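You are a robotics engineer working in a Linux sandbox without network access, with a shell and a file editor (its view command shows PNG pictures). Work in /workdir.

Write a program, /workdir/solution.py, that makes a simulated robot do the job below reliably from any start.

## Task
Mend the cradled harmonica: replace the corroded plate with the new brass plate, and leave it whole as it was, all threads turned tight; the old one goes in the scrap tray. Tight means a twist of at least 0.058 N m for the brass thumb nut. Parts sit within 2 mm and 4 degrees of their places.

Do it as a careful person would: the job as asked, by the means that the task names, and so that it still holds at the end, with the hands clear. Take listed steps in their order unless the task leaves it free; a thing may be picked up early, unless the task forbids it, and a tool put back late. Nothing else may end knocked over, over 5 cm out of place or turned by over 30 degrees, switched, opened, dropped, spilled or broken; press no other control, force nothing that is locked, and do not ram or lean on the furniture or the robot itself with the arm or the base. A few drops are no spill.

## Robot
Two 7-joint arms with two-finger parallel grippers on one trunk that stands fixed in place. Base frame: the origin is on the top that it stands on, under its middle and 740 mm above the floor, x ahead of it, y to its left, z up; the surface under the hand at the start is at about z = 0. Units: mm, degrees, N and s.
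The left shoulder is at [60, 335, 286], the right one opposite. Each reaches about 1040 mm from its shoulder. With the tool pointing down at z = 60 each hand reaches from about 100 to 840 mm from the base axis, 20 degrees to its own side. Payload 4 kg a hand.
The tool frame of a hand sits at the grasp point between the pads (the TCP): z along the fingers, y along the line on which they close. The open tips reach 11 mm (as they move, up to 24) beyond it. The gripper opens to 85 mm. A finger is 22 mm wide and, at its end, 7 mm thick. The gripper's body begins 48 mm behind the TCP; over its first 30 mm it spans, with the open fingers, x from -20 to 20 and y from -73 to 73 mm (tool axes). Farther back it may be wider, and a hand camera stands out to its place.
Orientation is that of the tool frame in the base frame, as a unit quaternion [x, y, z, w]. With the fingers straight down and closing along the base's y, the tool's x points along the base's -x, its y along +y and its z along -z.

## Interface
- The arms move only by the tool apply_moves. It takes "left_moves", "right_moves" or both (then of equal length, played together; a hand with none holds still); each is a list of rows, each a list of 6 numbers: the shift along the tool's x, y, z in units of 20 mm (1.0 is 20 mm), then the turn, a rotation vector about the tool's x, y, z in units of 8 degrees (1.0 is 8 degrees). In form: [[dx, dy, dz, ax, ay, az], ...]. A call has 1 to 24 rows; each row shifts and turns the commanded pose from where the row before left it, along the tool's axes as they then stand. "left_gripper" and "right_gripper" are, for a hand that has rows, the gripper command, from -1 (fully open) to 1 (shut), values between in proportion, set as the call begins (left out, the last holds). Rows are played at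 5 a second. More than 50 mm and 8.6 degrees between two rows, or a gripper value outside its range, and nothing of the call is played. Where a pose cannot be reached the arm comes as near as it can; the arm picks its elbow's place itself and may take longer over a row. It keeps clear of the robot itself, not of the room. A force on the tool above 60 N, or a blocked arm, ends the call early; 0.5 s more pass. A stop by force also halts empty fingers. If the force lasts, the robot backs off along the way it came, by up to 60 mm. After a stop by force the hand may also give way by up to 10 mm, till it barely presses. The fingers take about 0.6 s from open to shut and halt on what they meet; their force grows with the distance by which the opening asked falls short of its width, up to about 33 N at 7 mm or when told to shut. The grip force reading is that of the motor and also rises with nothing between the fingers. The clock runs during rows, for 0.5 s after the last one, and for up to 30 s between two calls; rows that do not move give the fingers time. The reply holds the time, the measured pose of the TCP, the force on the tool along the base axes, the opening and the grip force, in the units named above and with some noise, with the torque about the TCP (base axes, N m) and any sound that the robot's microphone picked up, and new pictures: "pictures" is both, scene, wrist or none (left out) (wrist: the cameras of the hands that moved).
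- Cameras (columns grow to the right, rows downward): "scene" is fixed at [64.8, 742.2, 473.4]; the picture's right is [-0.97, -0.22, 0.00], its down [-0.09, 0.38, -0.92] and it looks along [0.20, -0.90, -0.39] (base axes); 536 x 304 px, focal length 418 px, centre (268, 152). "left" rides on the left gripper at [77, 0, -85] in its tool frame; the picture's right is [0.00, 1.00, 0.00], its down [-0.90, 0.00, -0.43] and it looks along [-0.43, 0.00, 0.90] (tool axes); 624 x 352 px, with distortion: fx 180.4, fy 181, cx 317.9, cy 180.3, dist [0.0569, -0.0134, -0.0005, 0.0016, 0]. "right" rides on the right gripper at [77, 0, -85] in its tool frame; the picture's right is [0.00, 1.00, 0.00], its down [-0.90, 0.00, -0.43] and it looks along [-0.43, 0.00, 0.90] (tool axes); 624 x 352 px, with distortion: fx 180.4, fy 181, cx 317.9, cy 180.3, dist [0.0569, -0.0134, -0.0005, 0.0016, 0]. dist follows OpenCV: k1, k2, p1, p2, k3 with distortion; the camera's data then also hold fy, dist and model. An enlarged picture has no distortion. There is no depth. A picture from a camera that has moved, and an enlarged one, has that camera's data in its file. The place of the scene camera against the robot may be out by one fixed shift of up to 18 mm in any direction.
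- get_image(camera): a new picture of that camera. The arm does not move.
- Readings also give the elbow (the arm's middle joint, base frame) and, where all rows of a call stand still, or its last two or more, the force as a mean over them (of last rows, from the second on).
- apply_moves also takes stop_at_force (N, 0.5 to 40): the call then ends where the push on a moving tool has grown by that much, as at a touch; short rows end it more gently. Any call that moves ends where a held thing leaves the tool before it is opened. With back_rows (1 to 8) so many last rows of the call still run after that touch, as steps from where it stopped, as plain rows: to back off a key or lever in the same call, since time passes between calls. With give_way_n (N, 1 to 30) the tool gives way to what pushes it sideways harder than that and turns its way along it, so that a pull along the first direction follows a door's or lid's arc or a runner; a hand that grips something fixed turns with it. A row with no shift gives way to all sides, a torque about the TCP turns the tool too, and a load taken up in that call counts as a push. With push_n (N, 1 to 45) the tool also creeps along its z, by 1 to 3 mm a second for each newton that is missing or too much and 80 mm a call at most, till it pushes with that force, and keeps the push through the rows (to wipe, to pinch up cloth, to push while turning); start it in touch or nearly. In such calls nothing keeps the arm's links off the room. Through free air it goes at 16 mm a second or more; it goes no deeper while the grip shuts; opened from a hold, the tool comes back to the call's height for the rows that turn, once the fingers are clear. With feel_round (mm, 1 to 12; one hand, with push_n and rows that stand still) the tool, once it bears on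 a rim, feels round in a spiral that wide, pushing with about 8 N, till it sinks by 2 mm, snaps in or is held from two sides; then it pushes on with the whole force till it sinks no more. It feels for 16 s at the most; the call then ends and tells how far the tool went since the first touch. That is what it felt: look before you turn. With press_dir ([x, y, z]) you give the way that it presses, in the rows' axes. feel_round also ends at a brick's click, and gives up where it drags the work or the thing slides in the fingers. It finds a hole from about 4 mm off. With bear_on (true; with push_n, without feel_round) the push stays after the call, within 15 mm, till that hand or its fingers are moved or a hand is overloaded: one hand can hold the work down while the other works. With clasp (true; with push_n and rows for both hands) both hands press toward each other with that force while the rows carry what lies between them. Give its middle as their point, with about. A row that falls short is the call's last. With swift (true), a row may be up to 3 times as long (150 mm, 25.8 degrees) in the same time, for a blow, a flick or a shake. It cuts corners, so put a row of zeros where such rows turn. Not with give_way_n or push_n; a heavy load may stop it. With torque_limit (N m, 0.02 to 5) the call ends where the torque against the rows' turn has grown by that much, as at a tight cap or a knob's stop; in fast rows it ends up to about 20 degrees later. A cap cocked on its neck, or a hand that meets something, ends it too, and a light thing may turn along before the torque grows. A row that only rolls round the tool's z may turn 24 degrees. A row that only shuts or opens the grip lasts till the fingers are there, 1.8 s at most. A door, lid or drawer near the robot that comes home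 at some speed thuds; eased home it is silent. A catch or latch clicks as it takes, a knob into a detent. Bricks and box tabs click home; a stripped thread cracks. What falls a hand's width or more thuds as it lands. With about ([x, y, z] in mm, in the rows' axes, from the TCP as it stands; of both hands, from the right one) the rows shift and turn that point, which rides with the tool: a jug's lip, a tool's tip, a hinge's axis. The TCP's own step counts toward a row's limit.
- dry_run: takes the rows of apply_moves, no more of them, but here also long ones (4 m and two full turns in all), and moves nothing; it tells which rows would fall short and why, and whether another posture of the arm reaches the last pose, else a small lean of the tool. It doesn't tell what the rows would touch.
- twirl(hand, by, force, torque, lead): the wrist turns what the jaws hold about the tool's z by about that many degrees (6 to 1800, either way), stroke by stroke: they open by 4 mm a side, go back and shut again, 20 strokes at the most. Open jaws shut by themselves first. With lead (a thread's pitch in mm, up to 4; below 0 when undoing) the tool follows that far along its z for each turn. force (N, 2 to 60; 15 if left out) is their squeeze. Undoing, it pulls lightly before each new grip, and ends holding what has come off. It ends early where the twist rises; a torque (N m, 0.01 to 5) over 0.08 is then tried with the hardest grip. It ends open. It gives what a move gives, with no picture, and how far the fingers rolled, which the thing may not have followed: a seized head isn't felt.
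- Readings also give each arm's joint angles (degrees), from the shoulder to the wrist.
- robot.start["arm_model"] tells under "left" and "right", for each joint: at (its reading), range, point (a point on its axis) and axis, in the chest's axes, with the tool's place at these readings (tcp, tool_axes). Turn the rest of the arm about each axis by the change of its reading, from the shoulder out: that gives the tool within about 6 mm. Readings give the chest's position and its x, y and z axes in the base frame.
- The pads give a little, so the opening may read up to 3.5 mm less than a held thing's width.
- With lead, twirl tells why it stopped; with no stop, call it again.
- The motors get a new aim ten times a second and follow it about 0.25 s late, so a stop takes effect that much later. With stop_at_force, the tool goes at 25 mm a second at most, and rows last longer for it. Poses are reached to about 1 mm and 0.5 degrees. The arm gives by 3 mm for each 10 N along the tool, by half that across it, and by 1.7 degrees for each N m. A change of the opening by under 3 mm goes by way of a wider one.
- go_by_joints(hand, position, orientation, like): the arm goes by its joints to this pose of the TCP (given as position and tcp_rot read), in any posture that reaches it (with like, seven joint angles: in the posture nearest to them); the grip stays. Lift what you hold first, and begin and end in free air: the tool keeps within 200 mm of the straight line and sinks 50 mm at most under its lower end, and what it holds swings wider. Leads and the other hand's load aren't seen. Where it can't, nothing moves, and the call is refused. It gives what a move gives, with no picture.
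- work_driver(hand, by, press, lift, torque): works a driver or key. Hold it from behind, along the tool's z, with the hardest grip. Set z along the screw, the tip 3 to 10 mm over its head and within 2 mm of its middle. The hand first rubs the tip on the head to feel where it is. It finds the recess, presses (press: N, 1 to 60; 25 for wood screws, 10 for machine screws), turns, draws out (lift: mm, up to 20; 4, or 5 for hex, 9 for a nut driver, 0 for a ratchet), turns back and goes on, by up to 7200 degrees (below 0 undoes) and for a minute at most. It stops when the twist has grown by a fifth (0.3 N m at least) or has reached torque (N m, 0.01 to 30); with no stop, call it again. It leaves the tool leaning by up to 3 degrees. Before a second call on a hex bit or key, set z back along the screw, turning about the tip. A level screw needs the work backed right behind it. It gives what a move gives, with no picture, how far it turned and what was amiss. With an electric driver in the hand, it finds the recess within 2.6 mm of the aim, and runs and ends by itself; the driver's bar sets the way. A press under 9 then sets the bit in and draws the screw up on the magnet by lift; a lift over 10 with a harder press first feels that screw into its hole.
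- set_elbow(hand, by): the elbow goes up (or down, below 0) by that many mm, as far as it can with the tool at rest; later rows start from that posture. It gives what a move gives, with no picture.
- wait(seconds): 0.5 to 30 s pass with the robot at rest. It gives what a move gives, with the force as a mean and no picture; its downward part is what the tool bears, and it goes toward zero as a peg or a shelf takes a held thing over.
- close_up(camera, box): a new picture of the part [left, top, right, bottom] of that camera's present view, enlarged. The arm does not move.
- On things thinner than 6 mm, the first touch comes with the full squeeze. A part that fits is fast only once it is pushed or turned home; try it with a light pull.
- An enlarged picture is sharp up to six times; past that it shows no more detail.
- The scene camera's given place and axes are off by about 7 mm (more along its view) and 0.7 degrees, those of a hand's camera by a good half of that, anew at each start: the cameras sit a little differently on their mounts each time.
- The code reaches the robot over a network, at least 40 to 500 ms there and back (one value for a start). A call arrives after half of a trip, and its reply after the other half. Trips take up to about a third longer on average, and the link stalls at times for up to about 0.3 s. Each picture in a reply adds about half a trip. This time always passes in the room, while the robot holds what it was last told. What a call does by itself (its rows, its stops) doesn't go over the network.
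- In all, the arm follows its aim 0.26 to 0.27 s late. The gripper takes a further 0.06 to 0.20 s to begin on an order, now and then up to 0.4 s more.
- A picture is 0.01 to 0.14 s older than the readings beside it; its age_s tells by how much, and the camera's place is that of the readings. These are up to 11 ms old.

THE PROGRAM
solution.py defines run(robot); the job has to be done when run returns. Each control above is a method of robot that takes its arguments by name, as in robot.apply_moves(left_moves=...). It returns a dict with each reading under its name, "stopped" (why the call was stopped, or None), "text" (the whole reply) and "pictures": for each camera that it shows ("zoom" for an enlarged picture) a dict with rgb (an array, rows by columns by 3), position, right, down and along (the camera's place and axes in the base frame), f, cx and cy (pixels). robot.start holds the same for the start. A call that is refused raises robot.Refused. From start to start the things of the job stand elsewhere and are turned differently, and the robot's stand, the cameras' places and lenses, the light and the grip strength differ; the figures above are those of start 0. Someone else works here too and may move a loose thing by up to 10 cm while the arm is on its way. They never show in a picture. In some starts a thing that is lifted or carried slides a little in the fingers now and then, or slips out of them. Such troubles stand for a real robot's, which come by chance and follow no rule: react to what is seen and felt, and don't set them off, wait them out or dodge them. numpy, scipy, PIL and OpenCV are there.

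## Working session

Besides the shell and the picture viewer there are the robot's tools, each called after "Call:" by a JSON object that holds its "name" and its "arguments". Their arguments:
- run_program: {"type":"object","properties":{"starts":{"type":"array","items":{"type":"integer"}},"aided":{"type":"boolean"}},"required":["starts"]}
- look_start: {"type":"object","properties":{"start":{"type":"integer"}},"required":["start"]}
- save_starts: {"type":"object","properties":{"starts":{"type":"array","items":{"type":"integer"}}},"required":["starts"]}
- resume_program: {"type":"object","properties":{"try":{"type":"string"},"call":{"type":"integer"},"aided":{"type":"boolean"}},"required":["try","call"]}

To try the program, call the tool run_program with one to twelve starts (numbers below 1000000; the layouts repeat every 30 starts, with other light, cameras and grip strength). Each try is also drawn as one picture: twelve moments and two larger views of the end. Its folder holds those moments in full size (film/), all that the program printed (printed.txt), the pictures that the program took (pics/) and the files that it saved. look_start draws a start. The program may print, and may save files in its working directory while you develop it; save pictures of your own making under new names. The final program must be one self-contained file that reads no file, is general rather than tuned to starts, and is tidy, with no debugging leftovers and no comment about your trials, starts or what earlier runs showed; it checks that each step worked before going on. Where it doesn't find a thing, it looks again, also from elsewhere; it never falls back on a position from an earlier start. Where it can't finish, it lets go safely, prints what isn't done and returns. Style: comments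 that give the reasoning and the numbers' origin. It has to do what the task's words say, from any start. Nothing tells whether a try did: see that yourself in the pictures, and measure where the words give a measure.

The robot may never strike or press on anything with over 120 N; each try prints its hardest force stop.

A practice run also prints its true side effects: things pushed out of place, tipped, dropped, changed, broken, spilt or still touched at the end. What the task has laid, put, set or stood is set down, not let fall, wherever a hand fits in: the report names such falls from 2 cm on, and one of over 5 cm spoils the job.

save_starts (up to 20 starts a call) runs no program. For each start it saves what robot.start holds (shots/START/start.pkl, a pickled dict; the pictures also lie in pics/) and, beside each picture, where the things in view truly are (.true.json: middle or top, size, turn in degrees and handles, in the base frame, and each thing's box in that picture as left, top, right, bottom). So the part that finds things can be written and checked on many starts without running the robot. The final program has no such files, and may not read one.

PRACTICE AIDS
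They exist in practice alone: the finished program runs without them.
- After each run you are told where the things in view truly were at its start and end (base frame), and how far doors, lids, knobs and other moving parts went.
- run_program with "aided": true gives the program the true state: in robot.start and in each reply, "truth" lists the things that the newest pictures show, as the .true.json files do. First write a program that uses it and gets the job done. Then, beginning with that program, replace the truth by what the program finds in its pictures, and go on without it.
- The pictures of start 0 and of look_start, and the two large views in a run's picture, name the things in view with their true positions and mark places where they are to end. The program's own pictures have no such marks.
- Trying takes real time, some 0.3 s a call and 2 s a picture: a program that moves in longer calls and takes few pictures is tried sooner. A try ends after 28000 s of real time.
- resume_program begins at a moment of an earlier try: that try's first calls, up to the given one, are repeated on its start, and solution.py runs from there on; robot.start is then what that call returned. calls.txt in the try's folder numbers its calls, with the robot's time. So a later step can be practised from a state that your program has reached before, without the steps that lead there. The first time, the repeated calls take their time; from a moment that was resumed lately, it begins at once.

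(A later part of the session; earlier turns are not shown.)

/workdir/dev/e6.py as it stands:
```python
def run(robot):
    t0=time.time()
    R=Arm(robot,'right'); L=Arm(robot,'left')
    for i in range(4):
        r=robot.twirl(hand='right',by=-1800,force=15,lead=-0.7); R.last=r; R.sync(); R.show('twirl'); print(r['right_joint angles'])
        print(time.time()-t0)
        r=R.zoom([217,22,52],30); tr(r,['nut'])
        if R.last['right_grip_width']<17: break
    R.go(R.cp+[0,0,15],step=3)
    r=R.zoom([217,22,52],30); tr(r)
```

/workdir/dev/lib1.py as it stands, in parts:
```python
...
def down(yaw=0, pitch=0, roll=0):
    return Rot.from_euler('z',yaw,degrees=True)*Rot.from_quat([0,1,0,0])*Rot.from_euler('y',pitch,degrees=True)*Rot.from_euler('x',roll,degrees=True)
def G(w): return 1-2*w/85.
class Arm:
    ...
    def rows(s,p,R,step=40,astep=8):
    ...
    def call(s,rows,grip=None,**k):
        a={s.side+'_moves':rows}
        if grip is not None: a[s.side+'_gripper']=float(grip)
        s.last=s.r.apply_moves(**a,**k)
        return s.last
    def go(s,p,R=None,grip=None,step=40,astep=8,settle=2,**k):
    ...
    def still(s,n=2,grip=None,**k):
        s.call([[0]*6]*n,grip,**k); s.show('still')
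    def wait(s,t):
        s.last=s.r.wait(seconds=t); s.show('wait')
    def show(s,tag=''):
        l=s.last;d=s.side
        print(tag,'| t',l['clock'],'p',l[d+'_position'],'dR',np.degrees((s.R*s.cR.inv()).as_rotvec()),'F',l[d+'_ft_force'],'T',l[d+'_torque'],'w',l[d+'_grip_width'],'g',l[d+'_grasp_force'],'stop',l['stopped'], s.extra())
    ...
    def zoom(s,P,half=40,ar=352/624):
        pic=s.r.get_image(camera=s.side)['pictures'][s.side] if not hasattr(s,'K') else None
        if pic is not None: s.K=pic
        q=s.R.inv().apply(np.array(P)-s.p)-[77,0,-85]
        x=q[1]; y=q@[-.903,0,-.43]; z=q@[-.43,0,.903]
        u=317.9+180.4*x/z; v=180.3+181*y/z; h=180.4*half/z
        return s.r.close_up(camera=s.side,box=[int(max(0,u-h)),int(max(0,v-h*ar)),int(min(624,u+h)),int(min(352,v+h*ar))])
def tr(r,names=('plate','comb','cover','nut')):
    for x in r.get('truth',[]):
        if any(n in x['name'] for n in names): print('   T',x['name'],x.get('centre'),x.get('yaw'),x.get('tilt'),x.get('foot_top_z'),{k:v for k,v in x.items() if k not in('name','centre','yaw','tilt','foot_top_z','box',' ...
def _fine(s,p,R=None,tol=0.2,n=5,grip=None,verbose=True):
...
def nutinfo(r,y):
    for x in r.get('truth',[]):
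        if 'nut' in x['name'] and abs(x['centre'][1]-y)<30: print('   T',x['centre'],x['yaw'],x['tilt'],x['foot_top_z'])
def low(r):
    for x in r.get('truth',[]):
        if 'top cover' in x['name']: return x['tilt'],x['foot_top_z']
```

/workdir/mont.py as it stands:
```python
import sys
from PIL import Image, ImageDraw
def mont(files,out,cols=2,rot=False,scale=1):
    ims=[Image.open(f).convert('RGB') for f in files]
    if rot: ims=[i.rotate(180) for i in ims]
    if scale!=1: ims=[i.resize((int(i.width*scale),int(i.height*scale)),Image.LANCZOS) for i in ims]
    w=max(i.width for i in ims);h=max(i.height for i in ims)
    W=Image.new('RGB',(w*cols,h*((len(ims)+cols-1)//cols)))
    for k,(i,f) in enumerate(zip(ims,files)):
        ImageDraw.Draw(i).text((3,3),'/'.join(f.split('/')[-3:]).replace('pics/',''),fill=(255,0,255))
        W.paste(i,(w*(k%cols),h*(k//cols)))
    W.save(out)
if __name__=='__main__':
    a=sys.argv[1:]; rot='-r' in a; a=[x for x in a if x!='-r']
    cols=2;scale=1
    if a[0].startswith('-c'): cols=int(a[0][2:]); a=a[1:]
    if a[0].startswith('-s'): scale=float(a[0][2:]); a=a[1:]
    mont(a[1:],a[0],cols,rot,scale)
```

Call:
{"name": "resume_program", "arguments": {"try": "runs/011_start0", "call": 29, "aided": true}}

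```text
start 0: the program ran to its end; ended at 143 s after 39 calls; force stops 0; side effects: none; picture: runs/012_start0/film.png
truly, at the start (base frame, mm): brass plate middle [212.0, -120.0, 18.0], turned -90.0 degrees; wooden comb middle [217.0, 95.0, 33.0], turned -90.0 degrees; silver plate middle [217.0, 95.0, 39.0], turned -90.0 degrees; top cover middle [217.0, 95.0, 43.0], turned -90.0 degrees; brass thumb nut middle [217.0, 168.0, 47.0], turned -90.0 degrees; brass thumb nut middle [217.0, 22.0, 47.0], turned -90.0 degrees; corroded plate middle [217.0, 95.0, 28.0], turned -90.0 degrees; harp scrap top [317.0, -115.0, 13.0], turned -90.0 degrees; scrap tray middle [317.0, -115.0, 19.0], turned -90.0 degrees; harmonica leaflet middle [505.0, 90.0, 133.0], turned -97.0 degrees; repair board middle [262.0, 95.0, 13.0], turned -90.0 degrees; blue plug middle [459.0, -278.0, 6.0], turned -90.0 degrees; blue patch lead middle [362.0, -301.0, 3.0]; trackball ball middle [214.0, -299.0, 31.0], turned 101.0 degrees; blue plug middle [459.0, -323.0, 6.0], turned -90.0 degrees; small white dish middle [214.0, -299.0, 10.0], turned -79.0 degrees
truly, at the end (base frame, mm): brass plate middle [212.0, -120.0, 18.0], turned -90.0 degrees; wooden comb middle [217.0, 94.0, 33.0], turned -90.0 degrees; silver plate middle [217.0, 94.0, 39.0], turned -90.0 degrees; top cover middle [217.0, 94.0, 43.0], turned -90.0 degrees; brass thumb nut middle [217.0, 167.0, 47.0], turned -90.0 degrees; brass thumb nut middle [217.0, 21.0, 51.0], turned -77.0 degrees; corroded plate middle [217.0, 94.0, 28.0], turned -90.0 degrees; harp scrap top [317.0, -115.0, 13.0], turned -90.0 degrees; lower cover middle [217.0, 94.0, 34.0], turned -90.0 degrees; repair board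 middle [262.0, 95.0, 13.0], turned -90.0 degrees; scrap tray middle [317.0, -115.0, 19.0], turned -90.0 degrees; trackball ball middle [214.0, -299.0, 31.0], turned 101.0 degrees; harmonica leaflet middle [505.0, 90.0, 133.0], turned -97.0 degrees; small white dish middle [214.0, -299.0, 10.0], turned -79.0 degrees; blue patch lead middle [362.0, -301.0, 3.0]; blue plug middle [459.0, -278.0, 6.0], turned -90.0 degrees

(1, [40.0, 50.0])
go [217.   22.   75.9] | t 112.2 p [216.3, 20.8, 76.1] e [-0.7 -1.2  0.2] dR 0.3 F [0.9, -0.9, 0.7] Tz 0.0 w 12.8 g 17.7 q7 -12.4 
roll -45 | t 113.4 p [216.6, 20.9, 76.1] e [-0.4 -1.1  0.2] dR 0.4 F [-0.6, 0.5, 2.3] Tz 0.0 w 12.8 g 17.0 q7 8.5 
   T [217.0, 21.0, 51.0] -167.0 0 [45.0, 56.0]
go [217.   22.   79.9] | t 115.0 p [216.4, 21.5, 78.1] e [-0.6 -0.5 -1.8] dR 0.4 F [0.1, 0.3, -1.9] Tz 0.01 w 12.8 g 17.5 q7 8.6 
wait | t 117.2 p [216.5, 21.5, 78.1] e [-0.5 -0.5 -1.8] dR 0.4 F [-0.23, 0.92, -1.35] Tz 0.01 w 12.8 g 16.7 q7 8.6 
   T [216.0, 22.0, 53.0] -167.0 1 [47.0, 58.0]
(1, [40.0, 49.0])
go [217.  22.  76.] | t 118.8 p [217.4, 21.1, 76.3] e [ 0.4 -0.9  0.3] dR 0.3 F [0.0, -0.5, 1.7] Tz -0.01 w 12.8 g 17.0 q7 8.6 
roll -45 | t 120.1 p [216.4, 21.1, 76.1] e [-0.6 -0.9  0.1] dR 0.2 F [0.5, -0.5, 3.1] Tz -0.02 w 12.8 g 17.3 q7 37.9 
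   T [216.0, 21.0, 51.0] -122.0 2 [45.0, 57.0]
go [217.  22.  80.] | t 121.7 p [216.3, 21.5, 78.6] e [-0.7 -0.5 -1.4] dR 0.3 F [0.8, 2.1, -2.9] Tz 0.0 w 12.8 g 17.1 q7 38.0 
wait | t 123.9 p [216.3, 21.5, 78.8] e [-0.7 -0.5 -1.2] dR 0.3 F [0.04, 2.48, -2.12] Tz 0.02 w 12.8 g 17.1 q7 38.0 
   T [216.0, 22.0, 53.0] -122.0 2 [48.0, 59.0]
(2, [39.0, 49.0])
go [217.   22.   76.1] | t 125.5 p [217.2, 22.1, 76.3] e [0.2 0.1 0.2] dR 0.2 F [-0.1, 0.2, 1.9] Tz 0.0 w 12.8 g 16.9 q7 38.1 
roll -45 | t 127.0 p [217.7, 22.3, 76.3] e [0.7 0.3 0.2] dR 0.3 F [-0.4, 1.4, 2.1] Tz 0.03 w 12.8 g 17.6 q7 80.5 
   T [217.0, 22.0, 51.0] -77.0 1 [45.0, 56.0]
go [217.   22.   80.1] | t 128.6 p [216.6, 21.1, 79.7] e [-0.4 -0.9 -0.4] dR 0.3 F [-0.3, -0.7, 0.6] Tz -0.02 w 12.8 g 17.5 q7 80.5 
wait | t 130.9 p [216.6, 21.1, 79.6] e [-0.4 -0.9 -0.5] dR 0.3 F [0.07, 0.03, 0.08] Tz 0.0 w 12.8 g 17.6 q7 80.5 
   T [216.0, 21.0, 54.0] -77.0 1 [48.0, 60.0]
(0, [40.0, 46.0])
go [217.   22.   84.1] | t 132.5 p [216.5, 22.1, 81.9] e [0. 0. 0.] dR 0.0 F [0.1, -0.7, -0.2] Tz -0.02 w 7.4 g 0.0 q7 80.6 ['stopped in row 4 (right hand): the held thing left the tool; the commanded pose is now the measured one']
wait | t 134.7 p [216.3, 22.1, 81.7] e [-0.2  0.  -0.2] dR 0.0 F [0.11, 0.03, 0.11] Tz -0.01 w 8.6 g 0.1 q7 80.5 
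   T [217.0, 21.0, 51.0] -77.0 0 [45.0, 56.0]
(0, [40.0, 46.0])
to [216.5  22.1  96.9] | t 140.2 p [216.8, 21.3, 96.4] e [ 0.3 -0.8 -0.5] dR 0.2 F [-0.08, -0.09, -0.03] Tz 0.0 w 8.6 g 0.0 q7 -35.8 
to [216.5  -7.9  96.9] | t 142.4 p [215.5, -8.7, 94.9] e [-1.  -0.8 -2. ] dR 0.2 F [-0.02, -0.26, -0.04] Tz 0.0 w 8.6 g 0.1 q7 -36.9
```

```bash
cd /workdir; D=$(ls -d runs/* | tail -1); echo $D; head -12 $D/printed.txt | cut -c1-150; python3 mont.py -c3 -s1 pics/b.png $D/pics/*zoom.png
```

```text
runs/012_start0
start | t 74.7 p [216.6, 21.5, 76.0] e [0. 0. 0.] dR 0.0 F [-0.2, -0.7, -0.2] Tz -0.02 w 22.1 g 0.1 q7 -68.1 ['11.02 times; it has an f, cx and cy of 
still | t 76.6 p [216.5, 21.5, 76.0] e [-0.5 -0.5  0.5] dR 0.2 F [0.14, 0.28, 0.13] Tz -0.02 w 14.0 g 19.0 q7 -68.1 
roll -270 | t 80.7 p [217.6, 21.9, 76.4] e [ 0.6 -0.1  0.9] dR 0.4 F [-0.8, -0.8, 0.2] Tz 0.02 w 13.0 g 17.5 q7 95.5 
   T [218.0, 22.0, 51.0] 13.0 1 [45.0, 56.0]
roll 270 | t 85.4 p [216.1, 21.7, 76.1] e [-0.9 -0.3  0.6] dR 0.2 F [0.1, 0.5, -0.4] Tz 0.03 w 22.3 g 0.1 q7 -66.9 
still | t 86.8 p [216.3, 21.9, 76.0] e [-0.7 -0.1  0.5] dR 0.1 F [0.11, 0.13, 0.41] Tz 0.0 w 12.8 g 17.2 q7 -66.9 
   T [217.0, 22.0, 50.0] 13.0 1 [45.0, 56.0]
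go [217.   22.   79.5] | t 88.3 p [216.9, 22.2, 78.2] e [-0.1  0.2 -1.3] dR 0.3 F [-1.1, 2.5, -2.3] Tz -0.02 w 12.8 g 17.5 q7 -67.0 
wait | t 90.5 p [217.1, 22.3, 78.5] e [ 0.1  0.3 -1. ] dR 0.3 F [-0.9, 2.43, -2.61] Tz 0.0 w 12.8 g 17.3 q7 -67.0 
   T [217.0, 22.0, 53.0] 13.0 1 [47.0, 59.0]
(1, [40.0, 49.0])
go [217.   22.   75.6] | t 92.1 p [217.1, 21.9, 76.1] e [ 0.1 -0.1  0.5] dR 0.2 F [0.2, 0.5, 0.8] Tz 0.0 w 12.8 g 17.7 q7 -66.8 
```

View /workdir/pics/b.png

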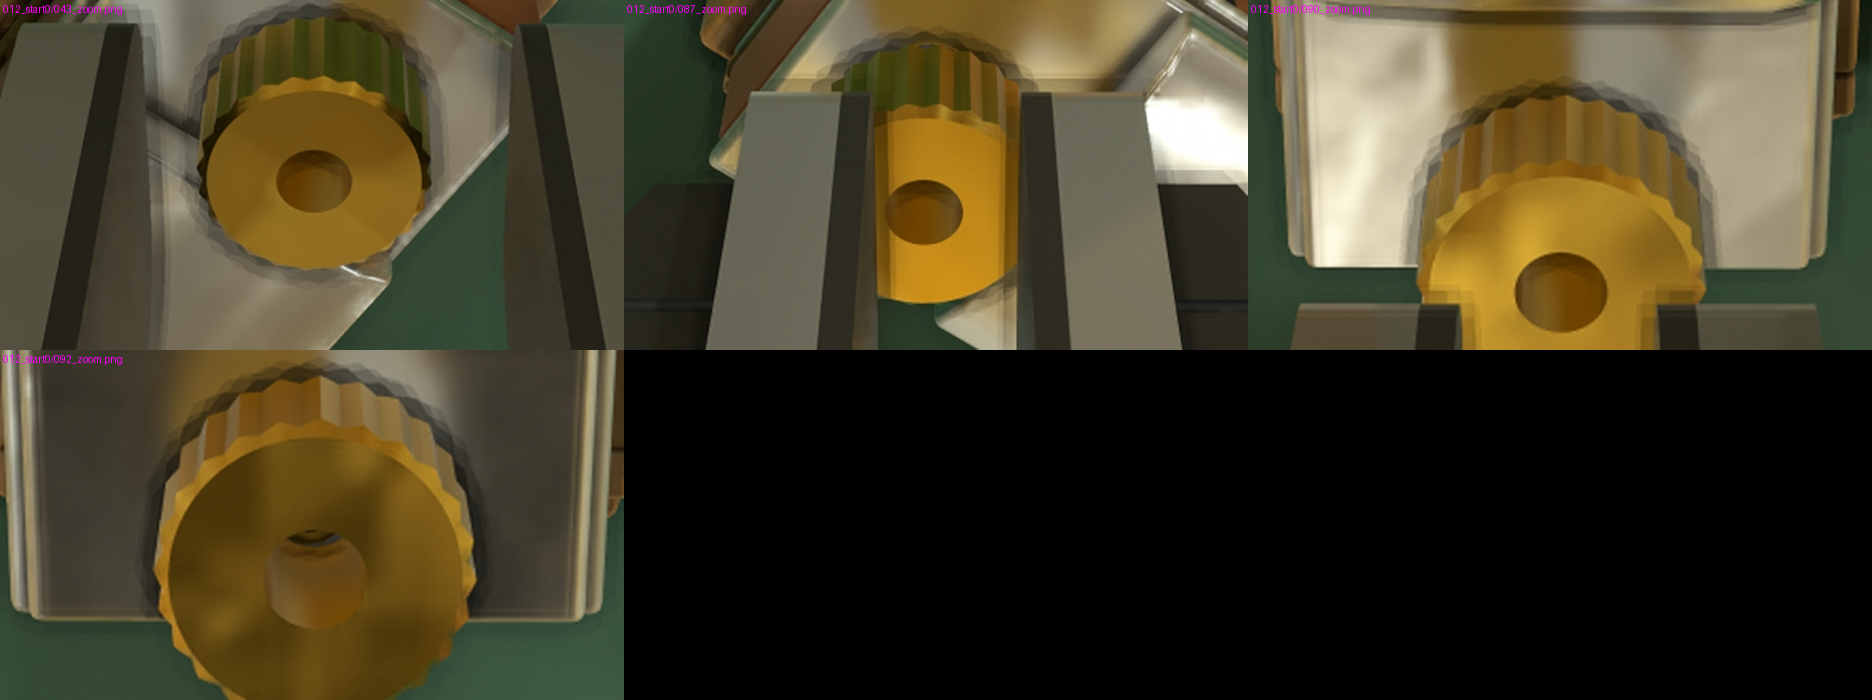

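```bash
cd /workdir; sed -n 50,60p runs/011_start0/calls.txt; cat >> dev/lib1.py <<'E'
def _torque(s,n=5):
    t=[]
    for i in range(n):
        s.last=s.r.wait(seconds=.5); t.append(s.last[s.side+'_torque'][2])
    print('   torque',np.round(np.mean(t),3),t,'w',s.last[s.side+'_grip_width'],'g',s.last[s.side+'_grasp_force'])
    return np.mean(t)
Arm.torque=_torque
E
cat > dev/e9.py <<'E'
def run(robot):
    R=Arm(robot,'right'); R.show('start'); R.cp=np.array([217,22,75.5])+0; R.cR=down(-90)*Rot.from_euler('z',144,degrees=True)
    R.zoom([217,22,56],20); nutinfo(R.r.wait(seconds=.5),22)
    R.go(R.cp+[0,0,-2],grip=G(22))
    R.still(1,grip=G(9)); nutinfo(R.last,22)
    for i in range(6):
        R.roll(-8); nutinfo(R.last,22); R.torque(3)
    R.still(1,grip=1); nutinfo(R.last,22)
    for i in range(8):
        R.roll(-8); nutinfo(R.last,22); R.torque(3)
    R.roll(-90); nutinfo(R.last,22); R.torque(3)
    R.go(R.cp+[0,0,4],step=1,settle=0); R.wait(1.5); nutinfo(R.last,22); print(low(R.last))
    R.go(R.cp+[0,0,-4],step=1,settle=0); 
    for i in range(8):
        R.roll(16); nutinfo(R.last,22); R.torque(3)
    R.still(1,grip=G(25))
    R.to([217,60,90],down(-90,-20))
    R.zoom([217,22,50],20)
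    R.to([190,22,90],down(0,-20))
    R.zoom([217,22,50],20)
E
cat dev/lib1.py dev/e9.py > solution.py
```

```text
50 137.3 s apply_moves
51 142.1 s apply_moves
52 143.1 s apply_moves
53 143.3 s close_up
54 148.2 s apply_moves
55 152.9 s apply_moves
56 153.8 s apply_moves
57 154.1 s close_up
58 159.0 s apply_moves
59 163.8 s apply_moves
60 164.8 s apply_moves
```

Call:
{"name": "resume_program", "arguments": {"try": "runs/011_start0", "call": 57, "aided": true}}

```text
start 0: the program ran to its end; ended at 282 s after 106 calls; force stops 0; side effects: none; picture: runs/013_start0/film.png
truly, at the start (base frame, mm): brass plate middle [212.0, -120.0, 18.0], turned -90.0 degrees; wooden comb middle [217.0, 95.0, 33.0], turned -90.0 degrees; silver plate middle [217.0, 95.0, 39.0], turned -90.0 degrees; top cover middle [217.0, 95.0, 43.0], turned -90.0 degrees; brass thumb nut middle [217.0, 168.0, 47.0], turned -90.0 degrees; brass thumb nut middle [217.0, 22.0, 47.0], turned -90.0 degrees; corroded plate middle [217.0, 95.0, 28.0], turned -90.0 degrees; harp scrap top [317.0, -115.0, 13.0], turned -90.0 degrees; scrap tray middle [317.0, -115.0, 19.0], turned -90.0 degrees; harmonica leaflet middle [505.0, 90.0, 133.0], turned -97.0 degrees; repair board middle [262.0, 95.0, 13.0], turned -90.0 degrees; blue plug middle [459.0, -278.0, 6.0], turned -90.0 degrees; blue patch lead middle [362.0, -301.0, 3.0]; trackball ball middle [214.0, -299.0, 31.0], turned 101.0 degrees; blue plug middle [459.0, -323.0, 6.0], turned -90.0 degrees; small white dish middle [214.0, -299.0, 10.0], turned -79.0 degrees
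truly, at the end (base frame, mm): brass plate middle [212.0, -120.0, 18.0], turned -90.0 degrees; wooden comb middle [217.0, 95.0, 33.0], turned -90.0 degrees; silver plate middle [217.0, 95.0, 39.0], turned -90.0 degrees; top cover middle [217.0, 95.0, 43.0], turned -90.0 degrees; brass thumb nut middle [217.0, 168.0, 47.0], turned -90.0 degrees; brass thumb nut middle [217.0, 22.0, 51.0], turned 45.0 degrees; corroded plate middle [217.0, 95.0, 28.0], turned -90.0 degrees; harp scrap top [317.0, -115.0, 13.0], turned -90.0 degrees; lower cover middle [217.0, 95.0, 34.0], turned -90.0 degrees; repair board middle [262.0, 95.0, 13.0], turned -90.0 degrees; scrap tray middle [317.0, -115.0, 19.0], turned -90.0 degrees; harmonica leaflet middle [505.0, 90.0, 133.0], turned -97.0 degrees; trackball ball middle [214.0, -299.0, 31.0], turned 101.0 degrees; small white dish middle [214.0, -299.0, 10.0], turned -79.0 degrees; blue patch lead middle [362.0, -301.0, 3.0]; blue plug middle [459.0, -278.0, 6.0], turned -90.0 degrees
  77.5] | t 230.5 p [217.8, 21.5, 76.7] e [ 0.8 -0.5 -0.8] dR 0.2 F [-0.9, -0.1, 0.2] Tz 0.04 w 13.4 g 32.9 q7 51.6 
wait | t 232.7 p [217.7, 21.5, 76.5] e [ 0.7 -0.5 -1. ] dR 0.2 F [-0.07, -0.09, -0.06] Tz 0.0 w 13.4 g 32.4 q7 51.6 
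   T [217.0, 22.0, 54.0] 172.0 0 [48.0, 60.0]
(0, [40.0, 46.0])
go [217.   22.   73.5] | t 234.2 p [216.9, 21.4, 73.7] e [-0.1 -0.6  0.2] dR 0.2 F [0.7, -0.2, 0.3] Tz 0.02 w 13.4 g 32.5 q7 51.2 
roll 16 | t 235.2 p [216.9, 21.4, 73.3] e [-0.1 -0.6 -0.2] dR 0.3 F [-0.1, 0.8, -0.4] Tz -0.01 w 13.4 g 33.2 q7 45.3 
   T [217.0, 22.0, 51.0] 156.0 0 [45.0, 56.0]
   torque -0.013 [0.0, -0.01, -0.03] w 13.4 g 32.7
roll 16 | t 239.8 p [216.8, 21.8, 73.3] e [-0.2 -0.2 -0.2] dR 0.2 F [1.7, 0.4, -0.5] Tz -0.01 w 13.2 g 32.8 q7 39.8 
   T [217.0, 22.0, 51.0] 140.0 0 [45.0, 56.0]
   torque -0.01 [-0.04, -0.02, 0.03] w 13.2 g 33.0
roll 16 | t 244.5 p [217.0, 21.3, 73.1] e [ 0.  -0.7 -0.4] dR 0.3 F [-0.1, -0.2, 1.0] Tz -0.02 w 13.2 g 32.6 q7 34.3 
   T [217.0, 22.0, 51.0] 124.0 0 [45.0, 56.0]
   torque -0.01 [-0.03, -0.01, 0.01] w 13.2 g 32.9
roll 16 | t 249.2 p [216.9, 21.7, 73.1] e [-0.1 -0.3 -0.4] dR 0.3 F [0.4, -0.1, 0.8] Tz 0.0 w 13.2 g 33.3 q7 23.6 
   T [217.0, 22.0, 51.0] 108.0 0 [45.0, 56.0]
   torque -0.007 [-0.01, -0.01, 0.0] w 13.2 g 32.8
roll 16 | t 253.8 p [216.7, 21.6, 73.1] e [-0.3 -0.4 -0.4] dR 0.1 F [0.1, 1.1, 0.7] Tz 0.04 w 13.2 g 33.0 q7 13.4 
   T [217.0, 22.0, 51.0] 92.0 0 [45.0, 56.0]
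   torque 0.013 [0.03, 0.01, 0.0] w 13.2 g 32.8
roll 16 | t 258.5 p [217.1, 21.7, 73.0] e [ 0.1 -0.3 -0.5] dR 0.2 F [0.3, -0.5, 0.7] Tz 0.02 w 13.2 g 33.5 q7 2.3 
   T [217.0, 22.0, 51.0] 76.0 0 [45.0, 56.0]
   torque 0.003 [0.0, 0.0, 0.01] w 13.2 g 32.8
roll 16 | t 263.2 p [217.2, 20.9, 73.0] e [ 0.2 -1.1 -0.5] dR 0.2 F [-2.1, 0.4, 1.2] Tz -0.01 w 13.2 g 32.7 q7 -8.0 
   T [218.0, 21.0, 51.0] 60.0 0 [45.0, 56.0]
   torque 0.01 [-0.02, 0.04, 0.01] w 13.2 g 32.8
roll 16 | t 267.9 p [217.1, 21.0, 73.0] e [ 0.1 -1.  -0.5] dR 0.3 F [-1.1, 0.3, 0.3] Tz -0.03 w 13.2 g 32.3 q7 -14.2 
   T [218.0, 21.0, 51.0] 44.0 0 [45.0, 56.0]
   torque -0.013 [-0.04, 0.0, 0.0] w 13.2 g 32.5
still | t 273.3 p [217.3, 21.0, 74.2] e [ 0.3 -1.   0.7] dR 0.3 F [-0.42, 0.15, 0.08] Tz -0.03 w 25.2 g 0.0 q7 -14.3 
to [217.  60.  90.] | t 276.9 p [217.1, 59.3, 89.5] e [ 0.1 -0.7 -0.5] dR 0.2 F [0.3, -0.4, 0.24] Tz 0.03 w 25.2 g 0.0 q7 26.4 
to [190.  22.  90.] | t 281.1 p [190.5, 21.8, 90.6] e [ 0.5 -0.2  0.6] dR 0.2 F [0.02, -0.02, -0.15] Tz 0.03 w 25.2 g 0.1 q7 68.8
```

```bash
cd /workdir; D=$(ls -d runs/* | tail -1); echo $D; cat $D/printed.txt | cut -c1-170 | head -60; python3 mont.py -c3 -s1 pics/b.png $D/pics/*zoom.png
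```

```text
runs/013_start0
start | t 151.2 p [216.8, 21.3, 75.5] e [0. 0. 0.] dR 0.0 F [-0.2, -0.7, -0.2] Tz -0.02 w 21.7 g 0.1 q7 -69.8 ['10.97 times; it has an f, cx and cy of its own']
   T [216.0, 21.0, 51.0] -41.0 0 [45.0, 56.0]
go [217.   22.   73.5] | t 154.8 p [216.7, 21.8, 73.5] e [-0.3 -0.2  0. ] dR 0.3 F [0.04, 0.11, -0.19] Tz 0.03 w 21.7 g 0.1 q7 -69.7 
still | t 156.7 p [216.7, 21.9, 73.6] e [-0.3 -0.1  0.1] dR 0.3 F [-0.13, 0.0, 0.07] Tz 0.0 w 13.4 g 16.1 q7 -69.7 
   T [217.0, 22.0, 51.0] -29.0 0 [45.0, 56.0]
roll -8 | t 157.7 p [216.7, 21.8, 73.4] e [-0.3 -0.2 -0.1] dR 0.1 F [-0.2, 0.3, -0.2] Tz 0.01 w 13.4 g 16.1 q7 -63.3 
   T [217.0, 22.0, 51.0] -22.0 0 [45.0, 56.0]
   torque 0.017 [-0.02, 0.03, 0.04] w 13.4 g 16.3
roll -8 | t 162.3 p [216.9, 21.6, 73.4] e [-0.1 -0.4 -0.1] dR 0.1 F [-0.3, -0.4, -0.1] Tz 0.02 w 13.4 g 16.4 q7 -56.9 
   T [217.0, 21.0, 51.0] -14.0 0 [45.0, 56.0]
   torque 0.0 [0.0, -0.02, 0.02] w 13.4 g 16.2
roll -8 | t 167.0 p [216.6, 21.7, 73.4] e [-0.4 -0.3 -0.1] dR 0.1 F [0.7, -1.1, 0.6] Tz -0.02 w 13.4 g 16.4 q7 -50.5 
   T [217.0, 22.0, 51.0] -6.0 0 [45.0, 56.0]
   torque 0.007 [0.01, -0.01, 0.02] w 13.4 g 16.5
roll -8 | t 171.7 p [216.4, 21.0, 73.3] e [-0.6 -1.  -0.2] dR 0.2 F [-0.1, 0.6, -0.2] Tz -0.03 w 13.4 g 16.3 q7 -43.2 
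   T [217.0, 21.0, 51.0] 2.0 0 [45.0, 56.0]
   torque 0.013 [0.0, 0.02, 0.02] w 13.4 g 17.0
roll -8 | t 176.4 p [216.4, 20.8, 73.3] e [-0.6 -1.2 -0.2] dR 0.2 F [-0.3, 0.6, -0.7] Tz -0.01 w 13.4 g 16.0 q7 -37.1 
   T [217.0, 21.0, 51.0] 10.0 0 [45.0, 56.0]
   torque -0.003 [-0.01, -0.01, 0.01] w 13.4 g 16.6
roll -8 | t 181.0 p [217.3, 21.0, 73.5] e [ 0.3 -1.   0. ] dR 0.2 F [0.0, 0.0, 0.4] Tz -0.01 w 13.4 g 15.8 q7 -31.0 
   T [218.0, 21.0, 51.0] 18.0 0 [45.0, 56.0]
   torque 0.01 [0.01, 0.01, 0.01] w 13.4 g 16.1
still | t 185.9 p [217.1, 20.9, 73.4] e [ 0.1 -1.1 -0.1] dR 0.0 F [0.07, 0.24, 0.56] Tz -0.02 w 13.4 g 32.0 q7 -30.8 
   T [218.0, 21.0, 51.0] 18.0 0 [45.0, 56.0]
roll -8 | t 186.9 p [217.5, 21.9, 73.4] e [ 0.5 -0.1 -0.1] dR 0.2 F [-0.4, -0.9, 0.6] Tz 0.03 w 13.4 g 32.8 q7 -24.7 
   T [218.0, 22.0, 51.0] 26.0 0 [45.0, 56.0]
   torque -0.013 [-0.03, -0.01, 0.0] w 13.4 g 32.6
roll -8 | t 191.5 p [217.4, 21.8, 73.4] e [ 0.4 -0.2 -0.1] dR 0.2 F [0.0, -0.3, 0.3] Tz 0.0 w 13.4 g 32.8 q7 -17.9 
   T [218.0, 22.0, 51.0] 34.0 0 [45.0, 56.0]
   torque 0.0 [0.02, 0.01, -0.03] w 13.4 g 33.0
roll -8 | t 196.3 p [216.9, 20.7, 73.1] e [-0.1 -1.3 -0.4] dR 0.2 F [0.1, 0.8, 0.6] Tz 0.01 w 13.4 g 33.1 q7 -11.7 
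   T [217.0, 21.0, 51.0] 42.0 0 [45.0, 56.0]
   torque 0.003 [0.02, 0.0, -0.01] w 13.4 g 32.7
roll -8 | t 200.9 p [216.9, 21.2, 73.0] e [-0.1 -0.8 -0.5] dR 0.3 F [-1.1, -1.5, 1.8] Tz 0.0 w 13.4 g 33.2 q7 -5.7 
   T [218.0, 22.0, 51.0] 50.0 0 [45.0, 56.0]
   torque -0.01 [-0.02, 0.0, -0.01] w 13.4 g 33.1
roll -8 | t 205.7 p [216.6, 21.3, 73.1] e [-0.4 -0.7 -0.4] dR 0.2 F [-0.3, -0.5, 1.0] Tz 0.0 w 13.4 g 32.4 q7 0.0 
   T [217.0, 22.0, 51.0] 58.0 0 [45.0, 56.0]
   torque -0.007 [0.01, -0.01, -0.02] w 13.4 g 32.4
roll -8 | t 210.4 p [216.9, 21.6, 73.1] e [-0.1 -0.4 -0.4] dR 0.3 F [-0.6, -0.9, 3.4] Tz 0.0 w 13.4 g 32.5 q7 6.1 
   T [217.0, 22.0, 51.0] 66.0 0 [45.0, 56.0]
   torque 0.003 [-0.01, 0.0, 0.02] w 13.4 g 32.1
roll -8 | t 215.1 p [216.9, 22.0, 73.5] e [-0.1  0.   0. ] dR 0.2 F [0.3, 0.0, 0.7] Tz -0.02 w 13.4 g 32.8 q7 13.1 
   T [217.0, 22.0, 51.0] 74.0 0 [45.0, 56.0]
   torque -0.013 [-0.02, 0.01, -0.03] w 13.4 g 32.4
roll -8 | t 219.7 p [216.2, 21.8, 73.3] e [-0.8 -0.2 -0.2] dR 0.4 F [1.7, -0.7, -0.3] Tz 0.02 w 13.4 g 33.4 q7 18.7 
   T [217.0, 22.0, 51.0] 82.0 0 [45.0, 56.0]
   torque 0.003 [-0.02, 0.02, 0.01] w 13.4 g 32.6
roll -90 | t 225.2 p [216.6, 22.3, 73.4] e [-0.4  0.3 -0.1] dR 0.3 F [0.8, 1.0, 0.1] Tz 0.01 w 13.4 g 33.0 q7 51.3 
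   T [216.0, 23.0, 51.0] 172.0 0 [45.0, 56.0]
   torque -0.007 [0.0, -0.01, -0.01] w 13.4 g 32.9
go [217.   22.   77.5] | t 230.5 p [217.8, 21.5, 76.7] e [ 0.8 -0.5 -0.8] dR 0.2 F [-0.9, -0.1, 0.2] Tz 0.04 w 13.4 g 32.9 q7 51.6 
wait | t 232.7 p [217.7, 21.5, 76.5] e [ 0.7 -0.5 -1. ] dR 0.2 F [-0.07, -0.09, -0.06] Tz 0.0 w 13.4 g 32.4 q7 51.6 
   T [217.0, 22.0, 54.0] 172.0 0 [48.0, 60.0]
(0, [40.0, 46.0])
go [217.   22.   73.5] | t 234.2 p [216.9, 21.4, 73.7] e [-0.1 -0.6  0.2] dR 0.2 F [0.7, -0.2, 0.3] Tz 0.02 w 13.4 g 32.5 q7 51.2 
roll 16 | t 235.2 p [216.9, 21.4, 73.3] e [-0.1 -0.6 -0.2] dR 0.3 F [-0.1, 0.8, -0.4] Tz -0.01 w 13.4 g 33.2 q7 45.3 
   T [217.0, 22.0, 51.0] 156.0 0 [45.0, 56.0]
   torque -0.013 [0.0, -0.01, -0.03] w 13.4 g 32.7
```

View /workdir/pics/b.png

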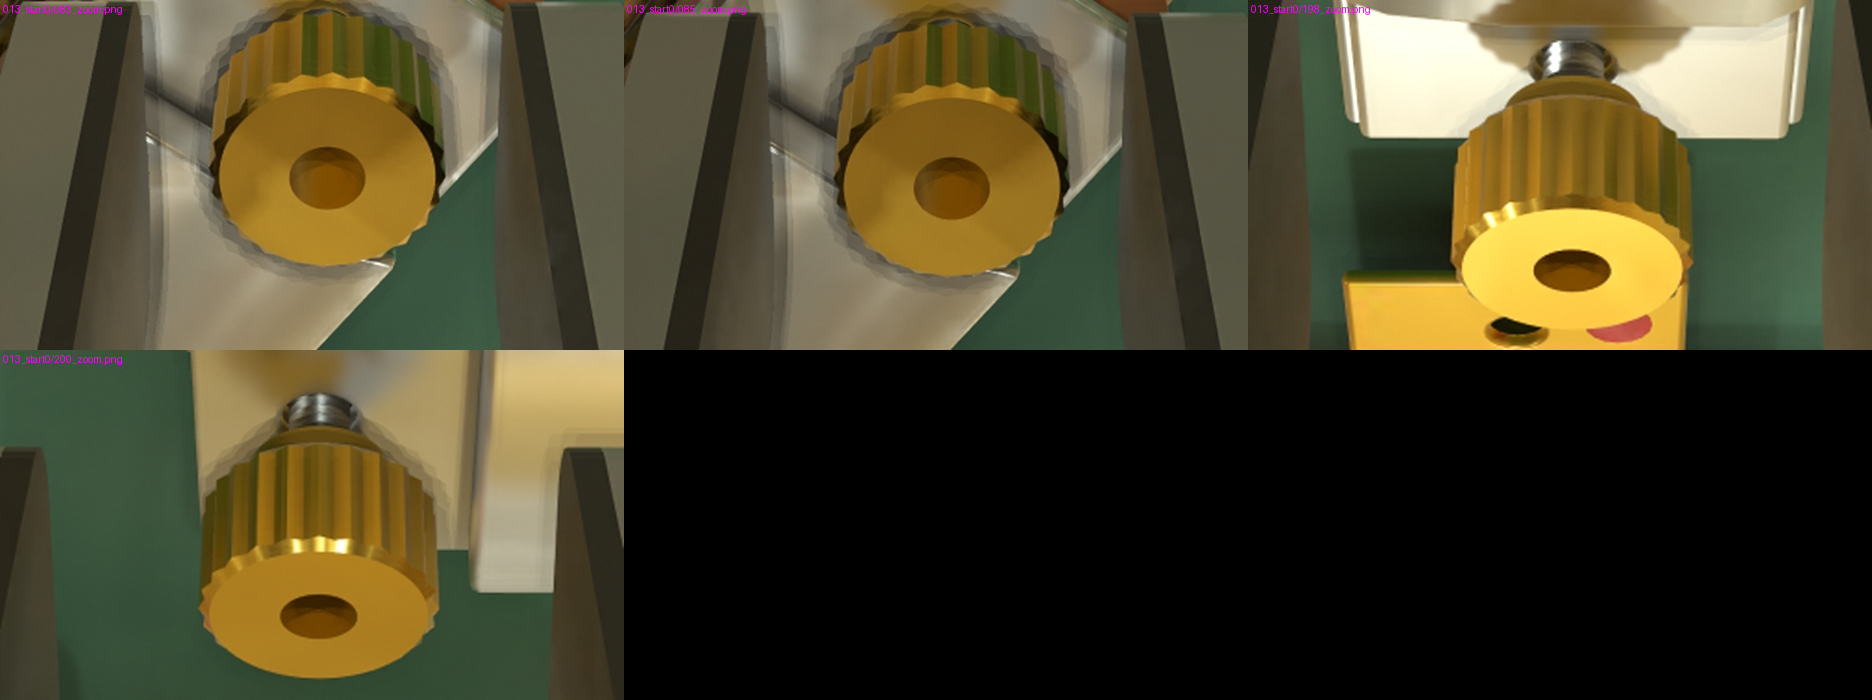

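```bash
cd /workdir; cat > dev/e10.py <<'E'
def tip(w): return float(np.interp(w,[0,14,30,40,60,85],[24.4,24.4,23.4,22.4,18.6,10.9]))
def TT(R,name,near=None):
    c=[x for x in R.last.get('truth',[]) if x['name']==name]
    if near is not None: c.sort(key=lambda x:np.linalg.norm(np.array(x['centre'][:2])-near[:2]))
    if c: print('   T',name,c[0]['centre'],c[0]['yaw'],c[0]['tilt'],c[0]['foot_top_z'])
    return c[0] if c else None
def resync(s,p0,p1):
    t=s.last['stopped'] or ''
    if 'line' in t:
        d=(p1-p0)/np.linalg.norm(p1-p0); s.cp=p0+d*((s.p-p0)@d)
    else: s.cp=s.p
def lin(s,p,step=1.,settle=0,grip=None,**k):
    p=np.array(p,float); p0=s.cp.copy(); rows=s.rows(p,s.cR,step)+[[0]*6]*settle
    s.cp=p
    while rows:
        s.call(rows[:24],grip,**k); rows=rows[24:]
        if s.last['stopped']: resync(s,p0,p); break
    s.show('lin %s'%p); print('      Txy',s.last['right_torque'])
    return s.last['stopped']
def settle(s,tol=(.5,.5,.4),n=8):
    for i in range(n):
        e=s.p-s.cp
        if np.all(np.abs(e)<=tol): break
        s.call([[0,0,.002*(-1)**i,0,0,0]])
    s.show('settled %d'%i)
def pic(R):
    R.last=R.r.get_image(camera='right'); R.K=1
def unscrew(R,x,y):
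    R.to([x,y,95],down(-90),grip=G(23)); pic(R)
    R.roll(157.5); R.to([x,y,72]); settle(R)
    for i in range(10):
        R.still(1,grip=G(9)); R.roll(-315); TT(R,'brass thumb nut',np.array([x,y]))
        if i>=6:
            p=R.cp.copy(); st=lin(R,p+[0,0,4],1.5,5)
            if R.last['right_grip_width']<11: lin(R,p,2,grip=G(22)); R.still(1,grip=G(9)); lin(R,p+[0,0,4],1.5,5)
            if R.last['right_mean force'][2]>-.7: break
            lin(R,p,2)
        R.roll(315,grip=G(21))
        if i%2: lin(R,R.cp+[0,0,1.0],2)
    R.to(R.cp+[0,0,4],down(-90+0))
def putdown(R,x,y,zlow,w):
    R.to([x,y,R.cp[2]]); R.to([x,y,zlow+4]); lin(R,[x,y,zlow-3],1,stop_at_force=2)
    R.still(1,grip=G(w)); R.to(R.cp+[0,0,25])
def take(R,x,y,ztip,w,yaw=-90,flat=False):
    z=ztip+tip(w)
    R.to([x,y,max(z+25,R.cp[2])],down(yaw),grip=G(w+8)); 
    if flat:
        R.to([x,y,z+4]); lin(R,[x,y,z-4],.7,stop_at_force=2); lin(R,R.cp+[0,0,.8],1)
    else: R.to([x,y,z]); settle(R)
    R.still(3,grip=1 if w>20 else G(8))
def studs(R,x,y):
    for d in (0,-146):
        R.to([x,y+d-4,85],down(-90),grip=G(50)); R.zoom([x,y+d+73,47],18)
    R.to([x,y,85]); pic(R); R.zoom([x,y-73,47],25); tr(R.last)
def insert(R,x,y,zb,zseat,name):
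    # zb: TCP height over the part's underside
    R.to([x,y,47.5+3+zb],down(-90)); pic(R); R.zoom([x,y+73,50],18); R.zoom([x,y-73,50],25)
    for i in range(8):
        lin(R,[x,y,47.5-2.5+zb],1.5,4); 
        if R.last['right_mean force'][2]<1.2: break
        TT(R,name)
        lin(R,[x,y,47.5+1.5+zb],2)
    lin(R,[x,y,zseat-2+zb],1.3,stop_at_force=4); TT(R,name)
    R.still(1,grip=G(38)); R.to(R.cp+[0,0,25]); tr(R.last)
def run(robot):
    t0=time.time()
    R=Arm(robot,'right'); x,y=217,95
    R.to([x,y,200],down(-90)); pic(R)
    for k,yy in enumerate((y+73,y-73)):
        unscrew(R,x,yy); R.zoom(R.p+[0,0,-20],20)
        off=R.cp[2]-8-45.4
        putdown(R,262,y-110+30*k,9+off,24); pic(R); tr(R.last,['nut'])
    studs(R,x,y)
    spots={'top cover':(272,y+95),'silver plate':(330,y+120),'wooden comb':(160-25,y+20),'corroded plate':(317,-115)}
    for name,zt,zb,w in [('top cover',41,40,28),('silver plate',36.5,38.4,30),('wooden comb',31,28.4,28),('corroded plate',24.5,26.6,30)]:
        take(R,x,y,zt,w); TT(R,name)
        lin(R,R.cp+[0,0,47.5+3-zb],1.5,4); pic(R); tr(R.last)
        sx,sy=spots[name]; floor={'wooden comb':0,'corroded plate':13}.get(name,9)
        putdown(R,sx,sy,floor+tip(w)+max(0,zt-zb),38); pic(R); TT(R,name)
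        R.zoom([sx,sy+73,floor+3],25)
        R.to(R.cp+[0,0,30])
        studs(R,x,y)
    print(time.time()-t0)
    for name,zt,zseat,w in [('brass plate',14.5,26.6,30),('wooden comb',3,28.4,28),('silver plate',9,38.4,30),('top cover',10,40.2,28)]:
        sx,sy=spots.get(name,(212,-120))
        R.to([sx,sy,95],down(-90),grip=G(50)); pic(R); t=TT(R,name)
        sx,sy=t['centre'][:2]
        take(R,sx,sy,zt,w,t['yaw'],flat=name=='silver plate'); zb=R.p[2]-t['foot_top_z'][0]
        lin(R,R.cp+[0,0,6],2); R.to([sx,sy,50.5+zb]); pic(R); TT(R,name)
        t=TT(R,'lower cover') or {'centre':[x,y]}
        insert(R,x,y,zb,zseat,name)
    print(time.time()-t0)
    for k,yy in enumerate((y+73,y-73)):
        R.to([262,y-110+30*k,90],down(-90),grip=G(24)); pic(R); t=TT(R,'brass thumb nut',np.array([262,y-110+30*k]))
        take(R,*t['centre'][:2],13,14); zb=R.p[2]-9
        lin(R,R.cp+[0,0,6],2); R.to([R.cp[0],R.cp[1],50+zb]); R.zoom(R.p+[0,0,-18],20)
        R.to([x,yy,50+zb],down(67.5))
        for i in range(8):
            lin(R,[x,yy,45.2+zb],1.5,4); TT(R,'brass thumb nut',np.array([x,yy]))
            if R.last['right_mean force'][2]<2.5: break
            lin(R,[x,yy,49+zb],2)
        lin(R,R.cp+[0,0,-.6],1,3)
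        for i in range(10):
            R.roll(315,torque_limit=.06); TT(R,'brass thumb nut',np.array([x,yy]))
            if R.last['stopped']: break
            R.roll(-315,grip=G(21)); lin(R,[x,yy,max(72,75-i*.6)],5); R.still(1,grip=G(9))
        R.torque(4)
        R.still(1,grip=G(21)); TT(R,'brass thumb nut',np.array([x,yy])); R.to(R.cp,down(0)); R.still(1,grip=1 if k else G(9))
        for i in range(16):
            R.roll(4+2*k); TT(R,'brass thumb nut',np.array([x,yy])); R.torque(3)
        R.still(1,grip=G(24)); R.to(R.cp+[0,0,20],down(-90))
    pic(R); tr(R.last); print(time.time()-t0)
E
cat dev/lib1.py dev/e10.py > solution.py
```

```text
(no output)
```

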